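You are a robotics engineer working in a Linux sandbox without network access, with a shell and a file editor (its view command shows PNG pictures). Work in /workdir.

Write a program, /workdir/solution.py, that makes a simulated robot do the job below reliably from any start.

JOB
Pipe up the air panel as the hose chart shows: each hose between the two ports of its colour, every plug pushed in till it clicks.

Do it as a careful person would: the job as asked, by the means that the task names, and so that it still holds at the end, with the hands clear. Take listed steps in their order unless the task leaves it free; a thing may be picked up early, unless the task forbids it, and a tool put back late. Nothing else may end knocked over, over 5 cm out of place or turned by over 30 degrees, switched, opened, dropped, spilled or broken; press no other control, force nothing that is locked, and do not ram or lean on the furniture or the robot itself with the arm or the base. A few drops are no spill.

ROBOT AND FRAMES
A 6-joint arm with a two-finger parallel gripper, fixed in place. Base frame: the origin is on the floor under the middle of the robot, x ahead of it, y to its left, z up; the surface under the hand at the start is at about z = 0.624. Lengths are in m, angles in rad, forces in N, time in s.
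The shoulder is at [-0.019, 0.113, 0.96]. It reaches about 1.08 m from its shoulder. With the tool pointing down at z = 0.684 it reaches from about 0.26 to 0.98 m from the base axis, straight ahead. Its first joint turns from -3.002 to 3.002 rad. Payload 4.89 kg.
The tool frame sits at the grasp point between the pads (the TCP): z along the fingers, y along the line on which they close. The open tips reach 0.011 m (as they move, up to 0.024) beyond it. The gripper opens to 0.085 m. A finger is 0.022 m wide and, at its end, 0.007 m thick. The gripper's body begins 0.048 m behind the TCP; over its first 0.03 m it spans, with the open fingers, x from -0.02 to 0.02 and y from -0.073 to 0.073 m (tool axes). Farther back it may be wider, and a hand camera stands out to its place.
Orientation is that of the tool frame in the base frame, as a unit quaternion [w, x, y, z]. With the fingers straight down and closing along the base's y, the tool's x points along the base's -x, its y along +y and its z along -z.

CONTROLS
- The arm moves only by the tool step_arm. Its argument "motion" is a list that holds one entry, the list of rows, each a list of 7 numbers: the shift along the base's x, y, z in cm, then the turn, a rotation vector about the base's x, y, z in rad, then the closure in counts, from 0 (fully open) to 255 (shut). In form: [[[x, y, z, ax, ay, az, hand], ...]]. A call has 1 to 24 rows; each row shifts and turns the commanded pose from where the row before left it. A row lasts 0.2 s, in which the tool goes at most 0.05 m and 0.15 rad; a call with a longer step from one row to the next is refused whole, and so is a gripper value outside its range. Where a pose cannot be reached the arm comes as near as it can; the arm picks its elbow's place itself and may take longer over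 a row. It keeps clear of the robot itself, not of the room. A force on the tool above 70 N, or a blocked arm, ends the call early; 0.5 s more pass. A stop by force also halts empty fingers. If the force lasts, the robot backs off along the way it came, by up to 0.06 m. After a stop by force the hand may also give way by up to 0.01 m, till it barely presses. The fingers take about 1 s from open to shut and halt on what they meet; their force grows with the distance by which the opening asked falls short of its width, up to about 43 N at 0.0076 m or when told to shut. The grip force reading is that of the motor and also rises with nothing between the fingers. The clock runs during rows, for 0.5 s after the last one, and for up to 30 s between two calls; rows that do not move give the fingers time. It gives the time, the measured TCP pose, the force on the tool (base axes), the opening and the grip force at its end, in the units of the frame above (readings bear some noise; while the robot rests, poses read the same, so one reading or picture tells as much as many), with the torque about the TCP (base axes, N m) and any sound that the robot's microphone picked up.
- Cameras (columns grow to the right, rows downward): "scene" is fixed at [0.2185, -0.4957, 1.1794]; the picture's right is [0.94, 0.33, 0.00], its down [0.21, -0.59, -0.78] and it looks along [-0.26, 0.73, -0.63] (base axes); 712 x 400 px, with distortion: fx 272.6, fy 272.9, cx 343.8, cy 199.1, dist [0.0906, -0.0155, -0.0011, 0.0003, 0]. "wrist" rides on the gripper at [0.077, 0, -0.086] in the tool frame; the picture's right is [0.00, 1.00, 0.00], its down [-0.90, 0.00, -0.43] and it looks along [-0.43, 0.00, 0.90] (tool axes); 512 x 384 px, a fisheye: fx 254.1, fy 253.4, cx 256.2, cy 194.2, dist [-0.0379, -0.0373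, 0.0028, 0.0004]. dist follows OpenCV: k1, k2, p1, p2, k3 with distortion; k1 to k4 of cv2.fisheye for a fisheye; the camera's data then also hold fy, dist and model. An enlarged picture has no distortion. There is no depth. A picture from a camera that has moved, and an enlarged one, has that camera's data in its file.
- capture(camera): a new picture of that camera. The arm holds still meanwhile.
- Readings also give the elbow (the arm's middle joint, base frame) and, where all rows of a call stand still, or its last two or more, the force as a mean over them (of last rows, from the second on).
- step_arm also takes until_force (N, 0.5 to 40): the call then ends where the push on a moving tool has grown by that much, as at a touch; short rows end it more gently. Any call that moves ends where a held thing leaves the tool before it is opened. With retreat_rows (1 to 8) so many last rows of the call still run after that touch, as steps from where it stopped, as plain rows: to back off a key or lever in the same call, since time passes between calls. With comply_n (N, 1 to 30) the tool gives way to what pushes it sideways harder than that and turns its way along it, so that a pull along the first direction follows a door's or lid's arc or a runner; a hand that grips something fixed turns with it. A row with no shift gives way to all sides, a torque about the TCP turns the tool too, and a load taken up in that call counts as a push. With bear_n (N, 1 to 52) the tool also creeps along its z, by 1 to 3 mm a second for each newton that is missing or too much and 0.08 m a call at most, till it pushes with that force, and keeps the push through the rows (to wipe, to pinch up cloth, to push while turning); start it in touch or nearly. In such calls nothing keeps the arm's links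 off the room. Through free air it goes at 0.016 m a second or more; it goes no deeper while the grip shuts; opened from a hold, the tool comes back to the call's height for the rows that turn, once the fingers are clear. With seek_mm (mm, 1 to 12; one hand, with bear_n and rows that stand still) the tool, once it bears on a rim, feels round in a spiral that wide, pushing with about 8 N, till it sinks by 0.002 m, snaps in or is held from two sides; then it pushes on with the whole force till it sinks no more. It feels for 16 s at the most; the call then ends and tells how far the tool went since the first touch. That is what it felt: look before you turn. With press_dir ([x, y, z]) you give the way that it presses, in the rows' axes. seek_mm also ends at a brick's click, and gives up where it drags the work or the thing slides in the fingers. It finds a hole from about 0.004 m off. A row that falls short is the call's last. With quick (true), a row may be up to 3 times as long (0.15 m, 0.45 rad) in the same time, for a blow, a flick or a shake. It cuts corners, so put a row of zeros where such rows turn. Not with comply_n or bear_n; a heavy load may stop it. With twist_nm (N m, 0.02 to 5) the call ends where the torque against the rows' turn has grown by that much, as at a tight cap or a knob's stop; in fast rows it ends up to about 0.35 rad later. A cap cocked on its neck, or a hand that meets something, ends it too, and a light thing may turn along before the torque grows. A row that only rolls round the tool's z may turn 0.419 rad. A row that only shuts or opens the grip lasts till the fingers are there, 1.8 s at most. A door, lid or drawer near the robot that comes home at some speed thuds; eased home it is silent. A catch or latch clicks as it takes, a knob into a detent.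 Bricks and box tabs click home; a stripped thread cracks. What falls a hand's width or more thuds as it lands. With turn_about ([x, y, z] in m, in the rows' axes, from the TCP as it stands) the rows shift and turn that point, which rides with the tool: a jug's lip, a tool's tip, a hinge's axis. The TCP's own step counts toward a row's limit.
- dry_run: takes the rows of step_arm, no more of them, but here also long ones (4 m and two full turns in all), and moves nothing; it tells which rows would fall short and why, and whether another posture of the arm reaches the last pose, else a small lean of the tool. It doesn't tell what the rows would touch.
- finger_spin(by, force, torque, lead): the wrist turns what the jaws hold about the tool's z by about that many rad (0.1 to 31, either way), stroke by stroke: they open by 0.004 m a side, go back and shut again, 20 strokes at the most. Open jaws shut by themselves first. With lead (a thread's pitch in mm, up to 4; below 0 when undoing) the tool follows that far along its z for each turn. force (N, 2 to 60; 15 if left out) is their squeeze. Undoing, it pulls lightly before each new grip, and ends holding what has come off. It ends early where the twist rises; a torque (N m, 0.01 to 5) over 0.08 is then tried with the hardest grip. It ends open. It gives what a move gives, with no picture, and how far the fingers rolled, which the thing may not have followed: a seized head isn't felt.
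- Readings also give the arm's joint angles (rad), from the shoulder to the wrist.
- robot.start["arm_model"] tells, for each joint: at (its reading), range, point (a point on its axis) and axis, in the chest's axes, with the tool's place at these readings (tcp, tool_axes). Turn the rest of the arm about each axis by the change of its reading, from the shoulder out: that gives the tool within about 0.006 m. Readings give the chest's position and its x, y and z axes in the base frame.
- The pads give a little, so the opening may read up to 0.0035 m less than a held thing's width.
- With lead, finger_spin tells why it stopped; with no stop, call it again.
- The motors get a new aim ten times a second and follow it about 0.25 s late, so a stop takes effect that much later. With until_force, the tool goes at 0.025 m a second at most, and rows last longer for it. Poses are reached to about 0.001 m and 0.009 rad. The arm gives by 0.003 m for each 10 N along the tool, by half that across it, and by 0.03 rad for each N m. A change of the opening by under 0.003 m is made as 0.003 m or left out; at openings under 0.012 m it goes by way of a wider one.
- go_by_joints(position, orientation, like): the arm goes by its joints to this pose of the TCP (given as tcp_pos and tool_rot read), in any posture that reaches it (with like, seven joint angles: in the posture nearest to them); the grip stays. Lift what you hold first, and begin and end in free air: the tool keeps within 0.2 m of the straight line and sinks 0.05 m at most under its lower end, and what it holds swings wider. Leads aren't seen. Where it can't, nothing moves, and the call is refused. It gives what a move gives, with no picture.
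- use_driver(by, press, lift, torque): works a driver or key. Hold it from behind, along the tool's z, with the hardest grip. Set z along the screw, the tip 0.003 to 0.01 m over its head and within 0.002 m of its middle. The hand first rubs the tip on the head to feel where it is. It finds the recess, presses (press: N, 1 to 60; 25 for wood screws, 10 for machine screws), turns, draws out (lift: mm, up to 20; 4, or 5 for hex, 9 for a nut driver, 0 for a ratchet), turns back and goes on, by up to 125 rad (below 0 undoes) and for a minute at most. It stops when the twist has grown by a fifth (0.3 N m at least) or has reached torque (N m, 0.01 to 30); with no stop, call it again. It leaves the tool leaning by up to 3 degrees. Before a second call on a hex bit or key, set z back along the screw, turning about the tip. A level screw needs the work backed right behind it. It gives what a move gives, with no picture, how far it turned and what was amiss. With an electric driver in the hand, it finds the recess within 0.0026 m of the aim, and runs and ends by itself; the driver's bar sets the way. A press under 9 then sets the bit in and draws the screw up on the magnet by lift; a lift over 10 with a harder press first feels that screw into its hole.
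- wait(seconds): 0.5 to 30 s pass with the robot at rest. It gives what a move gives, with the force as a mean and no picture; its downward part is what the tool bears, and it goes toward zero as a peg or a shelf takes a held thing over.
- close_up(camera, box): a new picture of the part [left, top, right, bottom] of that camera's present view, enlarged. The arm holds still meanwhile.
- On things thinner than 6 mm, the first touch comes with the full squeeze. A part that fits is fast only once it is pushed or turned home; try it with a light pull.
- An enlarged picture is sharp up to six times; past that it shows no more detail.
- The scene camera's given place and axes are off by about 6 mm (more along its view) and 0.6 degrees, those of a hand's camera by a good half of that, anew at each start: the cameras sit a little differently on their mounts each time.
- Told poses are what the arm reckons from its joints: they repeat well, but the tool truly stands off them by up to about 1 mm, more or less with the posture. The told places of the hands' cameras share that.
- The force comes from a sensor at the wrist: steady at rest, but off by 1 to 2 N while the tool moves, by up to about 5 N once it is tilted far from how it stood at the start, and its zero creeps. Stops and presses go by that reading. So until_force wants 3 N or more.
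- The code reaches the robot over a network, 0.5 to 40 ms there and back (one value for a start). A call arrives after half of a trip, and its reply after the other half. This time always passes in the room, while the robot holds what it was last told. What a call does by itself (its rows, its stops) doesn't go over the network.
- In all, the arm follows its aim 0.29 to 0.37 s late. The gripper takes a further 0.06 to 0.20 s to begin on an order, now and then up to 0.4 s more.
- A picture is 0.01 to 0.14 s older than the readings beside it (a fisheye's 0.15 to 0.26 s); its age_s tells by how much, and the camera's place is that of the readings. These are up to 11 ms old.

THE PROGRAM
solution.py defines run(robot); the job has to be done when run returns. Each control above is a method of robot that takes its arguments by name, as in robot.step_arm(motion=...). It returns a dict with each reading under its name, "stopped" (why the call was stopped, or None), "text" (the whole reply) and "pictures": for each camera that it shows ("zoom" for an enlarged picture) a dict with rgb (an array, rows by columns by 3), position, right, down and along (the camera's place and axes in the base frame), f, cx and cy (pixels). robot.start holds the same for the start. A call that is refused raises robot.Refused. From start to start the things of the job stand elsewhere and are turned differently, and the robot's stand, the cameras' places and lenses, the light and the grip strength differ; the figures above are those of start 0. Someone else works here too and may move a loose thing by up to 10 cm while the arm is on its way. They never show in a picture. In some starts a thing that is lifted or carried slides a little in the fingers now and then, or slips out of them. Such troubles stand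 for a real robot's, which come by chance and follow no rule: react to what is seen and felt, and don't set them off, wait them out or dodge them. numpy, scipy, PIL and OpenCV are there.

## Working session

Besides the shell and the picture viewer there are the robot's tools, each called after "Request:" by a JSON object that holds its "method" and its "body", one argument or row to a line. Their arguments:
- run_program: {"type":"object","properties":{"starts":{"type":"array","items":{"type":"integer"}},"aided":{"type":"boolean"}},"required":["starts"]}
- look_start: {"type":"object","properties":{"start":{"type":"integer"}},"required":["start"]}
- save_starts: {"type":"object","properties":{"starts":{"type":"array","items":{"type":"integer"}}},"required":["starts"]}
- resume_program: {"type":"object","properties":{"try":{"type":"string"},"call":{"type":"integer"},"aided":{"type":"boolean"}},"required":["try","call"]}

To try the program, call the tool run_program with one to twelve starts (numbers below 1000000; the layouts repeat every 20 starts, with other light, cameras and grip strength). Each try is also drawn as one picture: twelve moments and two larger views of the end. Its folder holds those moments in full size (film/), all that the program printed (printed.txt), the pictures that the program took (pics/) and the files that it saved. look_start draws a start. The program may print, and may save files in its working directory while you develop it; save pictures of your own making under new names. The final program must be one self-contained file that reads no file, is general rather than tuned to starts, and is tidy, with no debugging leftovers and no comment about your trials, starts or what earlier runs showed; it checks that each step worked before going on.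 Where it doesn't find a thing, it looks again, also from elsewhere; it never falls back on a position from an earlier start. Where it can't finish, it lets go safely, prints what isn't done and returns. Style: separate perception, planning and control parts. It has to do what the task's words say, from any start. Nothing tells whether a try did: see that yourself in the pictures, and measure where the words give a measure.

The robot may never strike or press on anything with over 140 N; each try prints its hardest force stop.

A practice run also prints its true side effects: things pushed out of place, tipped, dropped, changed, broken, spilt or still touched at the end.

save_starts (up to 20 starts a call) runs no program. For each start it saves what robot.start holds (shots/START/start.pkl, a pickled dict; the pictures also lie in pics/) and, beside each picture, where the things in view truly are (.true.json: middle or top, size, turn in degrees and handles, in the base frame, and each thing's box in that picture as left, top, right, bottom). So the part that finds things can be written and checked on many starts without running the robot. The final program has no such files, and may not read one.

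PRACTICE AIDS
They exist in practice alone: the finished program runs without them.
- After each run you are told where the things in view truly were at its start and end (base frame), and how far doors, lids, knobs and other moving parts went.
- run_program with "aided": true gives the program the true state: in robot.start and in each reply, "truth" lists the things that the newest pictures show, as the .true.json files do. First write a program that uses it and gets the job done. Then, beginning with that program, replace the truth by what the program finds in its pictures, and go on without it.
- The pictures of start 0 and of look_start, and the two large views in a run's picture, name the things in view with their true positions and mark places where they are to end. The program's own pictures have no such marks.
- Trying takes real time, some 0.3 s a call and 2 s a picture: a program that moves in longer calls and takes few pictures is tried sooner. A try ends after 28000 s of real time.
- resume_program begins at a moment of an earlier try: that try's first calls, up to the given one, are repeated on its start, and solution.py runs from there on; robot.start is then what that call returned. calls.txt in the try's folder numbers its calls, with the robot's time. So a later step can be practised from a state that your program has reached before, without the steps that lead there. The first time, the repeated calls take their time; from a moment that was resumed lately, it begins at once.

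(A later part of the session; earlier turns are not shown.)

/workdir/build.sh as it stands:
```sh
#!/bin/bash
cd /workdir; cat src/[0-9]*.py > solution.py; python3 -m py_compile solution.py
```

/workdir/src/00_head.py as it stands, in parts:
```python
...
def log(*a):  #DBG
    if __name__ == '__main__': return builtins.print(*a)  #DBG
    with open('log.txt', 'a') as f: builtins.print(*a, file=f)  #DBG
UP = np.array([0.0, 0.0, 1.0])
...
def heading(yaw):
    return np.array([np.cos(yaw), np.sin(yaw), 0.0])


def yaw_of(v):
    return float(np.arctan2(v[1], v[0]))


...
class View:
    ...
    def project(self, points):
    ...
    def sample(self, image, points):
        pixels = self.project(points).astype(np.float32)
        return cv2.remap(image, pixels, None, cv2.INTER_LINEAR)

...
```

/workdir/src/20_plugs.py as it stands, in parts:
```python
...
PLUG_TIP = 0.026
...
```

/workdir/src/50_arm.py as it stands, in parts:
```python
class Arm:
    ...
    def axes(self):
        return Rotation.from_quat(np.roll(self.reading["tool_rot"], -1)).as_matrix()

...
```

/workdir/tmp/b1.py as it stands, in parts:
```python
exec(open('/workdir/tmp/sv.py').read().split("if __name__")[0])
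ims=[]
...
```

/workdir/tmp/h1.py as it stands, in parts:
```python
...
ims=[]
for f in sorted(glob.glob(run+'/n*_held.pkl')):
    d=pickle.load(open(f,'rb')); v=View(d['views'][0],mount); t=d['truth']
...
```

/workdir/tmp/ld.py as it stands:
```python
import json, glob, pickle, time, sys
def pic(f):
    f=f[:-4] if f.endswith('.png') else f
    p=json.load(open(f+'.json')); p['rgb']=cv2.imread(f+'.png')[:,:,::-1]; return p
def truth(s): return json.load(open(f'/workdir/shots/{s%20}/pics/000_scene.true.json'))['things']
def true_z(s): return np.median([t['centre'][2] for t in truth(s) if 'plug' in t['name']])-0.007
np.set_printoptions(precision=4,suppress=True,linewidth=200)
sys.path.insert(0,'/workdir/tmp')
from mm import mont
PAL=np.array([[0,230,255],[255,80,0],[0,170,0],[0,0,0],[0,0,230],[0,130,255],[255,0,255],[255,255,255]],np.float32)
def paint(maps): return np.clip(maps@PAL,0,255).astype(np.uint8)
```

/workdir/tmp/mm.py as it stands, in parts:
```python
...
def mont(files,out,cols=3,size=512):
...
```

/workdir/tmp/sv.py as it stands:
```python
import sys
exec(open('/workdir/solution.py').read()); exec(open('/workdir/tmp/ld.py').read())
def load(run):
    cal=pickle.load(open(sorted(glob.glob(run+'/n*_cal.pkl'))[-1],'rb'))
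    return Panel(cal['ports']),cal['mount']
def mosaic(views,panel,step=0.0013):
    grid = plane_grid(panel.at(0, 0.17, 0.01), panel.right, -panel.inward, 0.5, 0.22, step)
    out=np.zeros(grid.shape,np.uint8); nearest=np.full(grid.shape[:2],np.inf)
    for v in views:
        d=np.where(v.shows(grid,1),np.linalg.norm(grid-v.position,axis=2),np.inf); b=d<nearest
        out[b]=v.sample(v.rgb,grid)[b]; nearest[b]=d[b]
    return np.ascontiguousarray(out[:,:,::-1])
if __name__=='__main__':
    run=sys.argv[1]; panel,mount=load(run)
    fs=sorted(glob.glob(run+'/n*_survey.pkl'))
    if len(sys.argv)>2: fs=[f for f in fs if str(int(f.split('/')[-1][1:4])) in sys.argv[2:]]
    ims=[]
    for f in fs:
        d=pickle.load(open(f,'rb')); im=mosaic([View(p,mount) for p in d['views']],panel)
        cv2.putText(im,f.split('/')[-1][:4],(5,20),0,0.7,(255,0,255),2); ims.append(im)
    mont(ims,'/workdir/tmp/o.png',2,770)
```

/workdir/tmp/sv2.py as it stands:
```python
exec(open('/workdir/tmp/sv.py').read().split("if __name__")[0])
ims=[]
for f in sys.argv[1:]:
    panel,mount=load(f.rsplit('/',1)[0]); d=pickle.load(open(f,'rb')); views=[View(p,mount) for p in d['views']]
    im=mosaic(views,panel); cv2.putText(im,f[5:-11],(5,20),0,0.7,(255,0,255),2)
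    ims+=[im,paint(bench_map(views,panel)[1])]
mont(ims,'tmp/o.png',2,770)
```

```bash
cd /workdir && ./build.sh; grep -B3 -A4 "stop.*70\|stop.*limit\|stop.*above" runs/012_start10/log.txt | cut -c1-220; grep -h "^survey 2\|hose hung" runs/012_start*/log.txt | sed -E 's/\(-?[0-9.]+ [0-9.]+ -?[0-9]+ /(/g' | cut -c1-200;  python3 tmp/sv2.py runs/012_start{0,2,10}/n002_survey.pkl $(ls runs/012_start10/*survey.pkl | tail -1)
```

```text
   shut 0.0049 height 24.6 [-0.15  0.32  3.29]
hose hung True 0.0049
   hose 24 0.0049 [-4.7  0.5 18.2] (array([-34. ,  -0.3,  17.8]), 88)
      stop stopped in row 24: the force on the tool passed its limit at 70 N (the readings are from a 293.9 [ 1.1 -0.1  0.9]
   look 25
red 1.2984690201101048 6.0 4.372432194964926
   lean 0.00 26 0.0136 [ 1.5 -0.4 19. ] (array([ 1.6, -0.4, 18.7]), 90)
   lean -0.06 27 0.0133 [-4.8  0.2 18.8] (array([-3.8, -0.2, 17.8]), 89)
survey 2 yel(1.18) yel(1.09) blu(0.88) blu(0.84) gre(1.24) gre(1.13) bla(1.03) bla(0.96) red(0.82) red(0.79) ora(1.02) ora(0.88)
hose hung True 0.0043
hose hung True 0.0043
survey 2 yel(1.25) yel(1.22) blu(0.93) blu(0.91) gre(1.27) gre(1.05) bla(1.09) bla(0.92) red(0.98) red(0.92) ora(1.17) ora(1.00)
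hose hung True 0.0052
hose hung True 0.0048
survey 2 yel(1.13) yel(1.07) blu(1.14) blu(0.98) gre(1.38) gre(1.33) bla(1.20) bla(1.09) red(1.17) red(1.09) ora(0.95) ora(0.94)
hose hung True 0.0046
hose hung True 0.0049
survey 2 yel(1.30) yel(1.29) blu(1.04) blu(0.97) gre(1.28) gre(1.18) bla(1.29) bla(1.23) red(1.37) red(1.22) ora(1.48) ora(1.38)
hose hung True 0.0047
hose hung True 0.0043
survey 2 yel(1.32) yel(1.22) blu(1.17) blu(1.15) gre(1.42) gre(1.41) bla(1.36) bla(1.27) red(1.44) red(1.30) ora(1.52) ora(1.47)
hose hung True 0.0044
hose hung True 0.0048
survey 2 yel(1.38) yel(1.29) blu(1.24) blu(1.19) gre(1.36) gre(1.22) bla(1.25) bla(1.16) red(1.28) red(1.20) ora(1.08) ora(0.98)
hose hung True 0.0053
hose hung True 0.005
```

View /workdir/tmp/o.png

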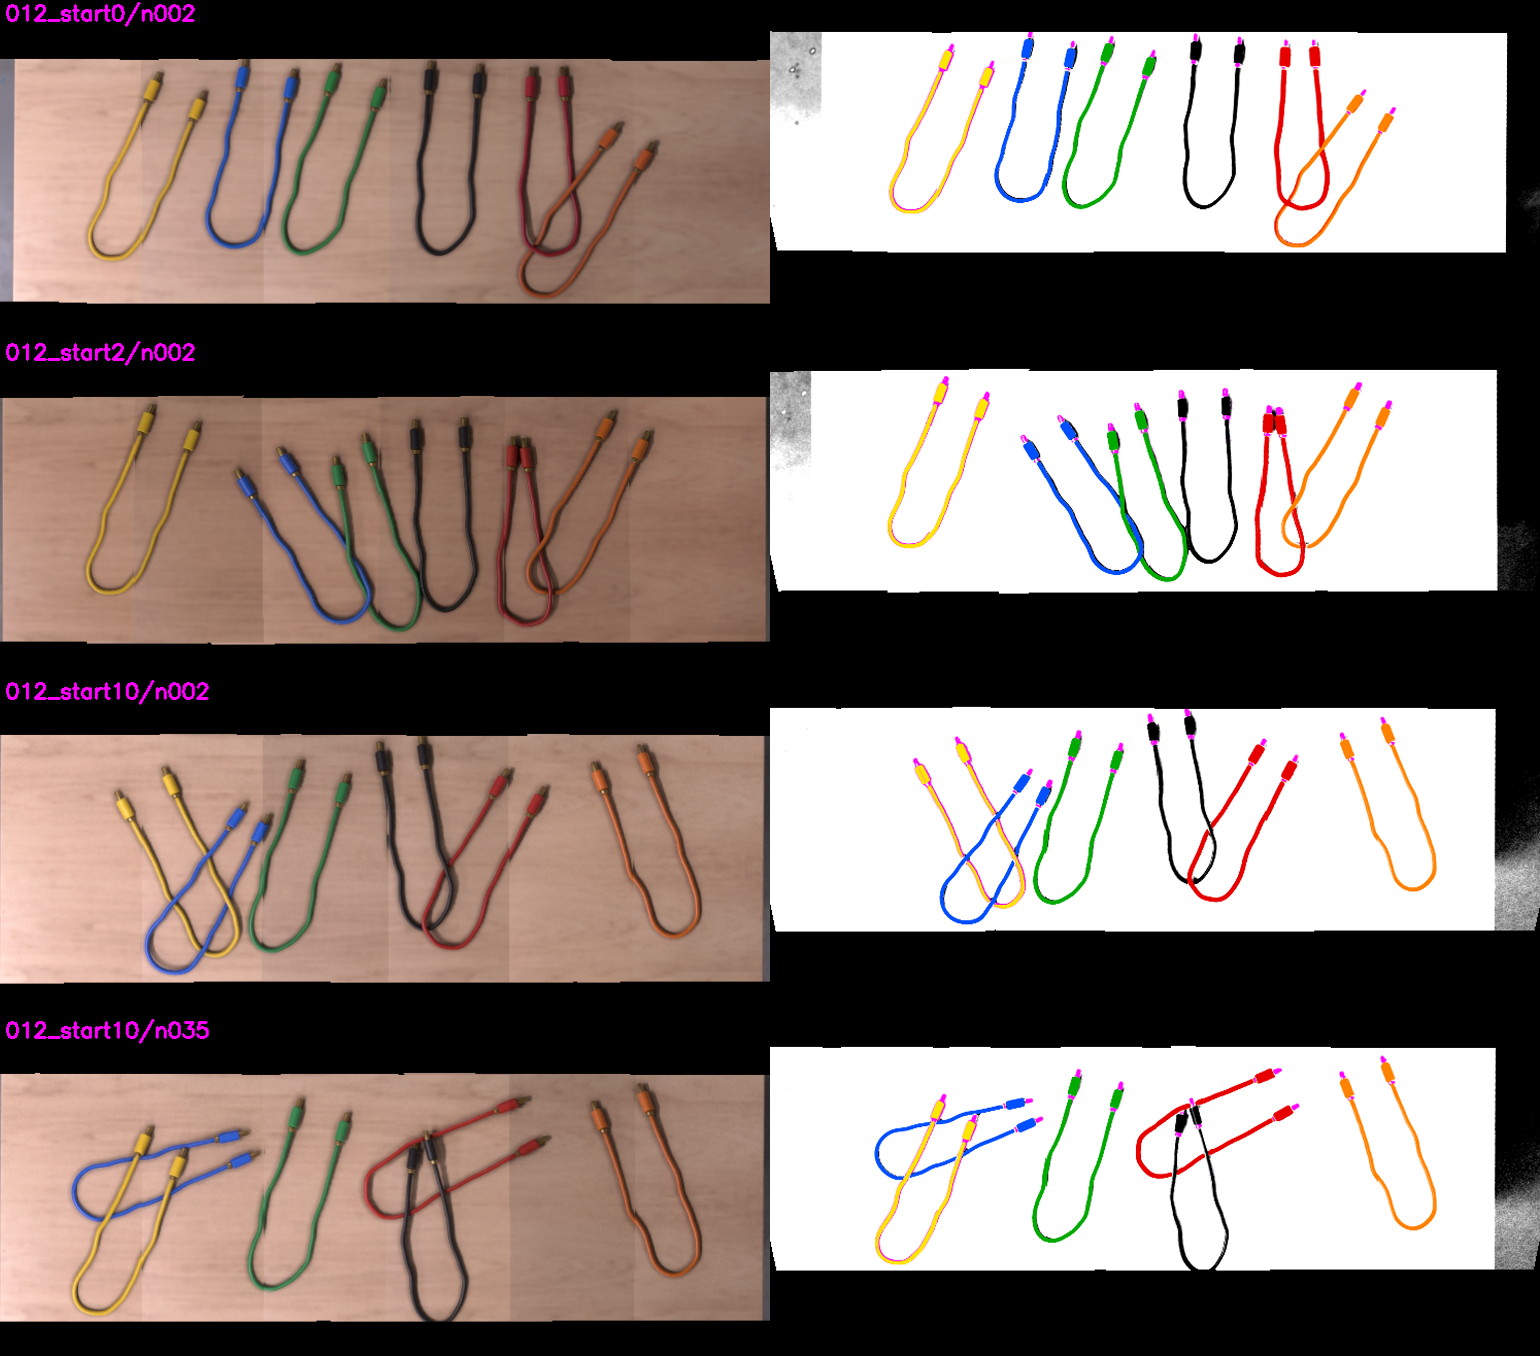

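```bash
cd /workdir && cat > src/25_held.py <<'EOF'


@dataclass
class Hold:
    """How a plug sits in the fingers: its tip in the tool's frame, and how far the tip is turned up."""
    tip: np.ndarray
    pitch: float
    score: float = 0.0

    @property
    def axis(self):
        return np.array([-np.cos(self.pitch), 0, -np.sin(self.pitch)])


# The rims of a held plug that the camera sees: distance behind the tip, radius, arc from the top (rad), weight.
PLUG_RIMS = ((0.0010, 0.0033, 1.0, 1.0), (0.0141, 0.0069, 0.75, 1.2), (0.0390, 0.0049, 1.2, 1.0),
             (0.0450, 0.0046, 1.2, 0.4), (0.0450, 0.0029, 1.2, 0.8))


def find_hold(view, position, axes, depth):
    """The hold that best fits the edges in a picture of the fingers, for a sleeve that lies so far beyond the TCP."""
    shades = np.log(cv2.GaussianBlur(view.rgb.astype(np.float32), (0, 0), 1.0) + 12)
    shades -= 0.6 * shades.mean(axis=2, keepdims=True)
    shifts, pitches = np.meshgrid(np.arange(-0.014, 0.0101, 0.0002), np.arange(-0.5, 0.501, 0.0125))
    ways = np.dstack([-np.cos(pitches), 0 * pitches, -np.sin(pitches)]).reshape(-1, 1, 3)
    tips = np.dstack([shifts, 0 * shifts, 0 * shifts + depth]).reshape(-1, 1, 3) + PLUG_TIP * ways
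    score = 0.0
    for behind, radius, arc, weight in PLUG_RIMS:
        angles = np.linspace(-arc, arc, 15)[:, None]
        rims = tips - behind * ways + radius * (np.cos(angles) * np.cross(ways, [0, 1, 0]) + np.sin(angles) * [0, 1, 0])
        ahead, astern = (view.sample(shades, position + (rims + step * ways) @ axes.T) for step in (0.0005, -0.0005))
        contrast = np.linalg.norm(np.median((ahead - astern).reshape(-1, 3, 5, 3), axis=2), axis=2)
        score += weight * (contrast / (contrast + 0.15)).mean(axis=1)
    best = score.argmax()
    return Hold(tips[best, 0], pitches.ravel()[best], score[best])
EOF
./build.sh; cat > tmp/h2.py <<'EOF'
exec(open('/workdir/tmp/sv.py').read().split("if __name__")[0])
def draw(v,d,h):
    im=cv2.resize(np.clip(255*(v.rgb[:,:,::-1]/255.)**0.7,0,255).astype(np.uint8),None,fx=2,fy=2,interpolation=cv2.INTER_CUBIC)
    for behind,radius,arc,w in PLUG_RIMS:
        a=np.linspace(-arc,arc,7)[:,None]
        P=h.tip-behind*h.axis+radius*(np.cos(a)*np.cross(h.axis,[0,1,0])+np.sin(a)*[0,1,0])
        for u in v.project(d['position']+P@d['axes'].T): cv2.circle(im,tuple(map(int,np.rint(u*2+0.5))),1,(255,255,0),-1)
    return im[90:690,412:612].copy()
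if __name__=='__main__':
  R=[]
  for run in sys.argv[1:]:
    panel,mount=load(run); E=[]
    for f in sorted(glob.glob(run+'/n*_held.pkl')):
        d=pickle.load(open(f,'rb')); v=View(d['views'][0],mount); t=d['truth']
        if not t or d.get('word') in('hose','gripped'): continue
        ax=heading(yaw_of(-d['axes'][:,0]))*np.cos(np.radians(t['tilt']-90))+UP*np.sin(np.radians(t['tilt']-90))
        c=(t['centre']-0.0065*ax-d['position'])@d['axes']; pt=np.arcsin(-(ax@d['axes'])[2]); tip=c+PLUG_TIP*ax@d['axes']
        h=find_hold(v,d['position'],d['axes'],c[2])
        e=np.array([(h.tip-tip)[0]*1000,(h.tip-tip)[2]*1000,np.degrees(h.pitch-pt),h.score]); E.append(e)
        im=draw(v,d,h); cv2.putText(im,'%.1f %.1f %.0f s%.1f'%tuple(e),(2,15),0,0.5,(255,0,255),1); cv2.putText(im,f[14:-9],(2,35),0,0.5,(255,0,255),1); R.append((abs(e[2]),im))
    E=np.array(E); print(run,len(E),'median',np.round(np.median(E,0),1),'mad',np.round(1.5*np.median(np.abs(E-np.median(E,0)),0),1),'bad',(np.abs(E[:,2])>5).sum(),'minscore %.1f'%E[:,3].min())
  R.sort(key=lambda r:-r[0]); mont([r[1] for r in R[:8]+R[len(R)//3::len(R)//12][:8]],'tmp/o.png',8,600)
EOF
time python3 tmp/h2.py runs/012_start*
```

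```text
runs/012_start0 20 median [ 1.9  0.3 -0.7  3. ] mad [0.3 0.3 0.7 0.3] bad 0 minscore 2.3
runs/012_start1 20 median [ 0.6 -0.   0.   2.9] mad [0.4 0.4 0.8 0.2] bad 0 minscore 2.5
runs/012_start10 20 median [ 0.2  0.  -0.   2.8] mad [0.4 0.4 0.9 0.3] bad 0 minscore 2.2
runs/012_start2 16 median [ 0.5 -0.2  0.5  3. ] mad [0.3 0.1 0.2 0.3] bad 0 minscore 2.6
runs/012_start7 20 median [-0.2 -0.4  0.8  3.1] mad [0.5 0.4 0.8 0.3] bad 0 minscore 2.6
runs/012_start8 20 median [ 1.6  0.1 -0.2  2.8] mad [0.5 0.2 0.4 0.2] bad 1 minscore 2.2
real	0m15.589s
user	0m15.320s
sys	0m1.300s
```

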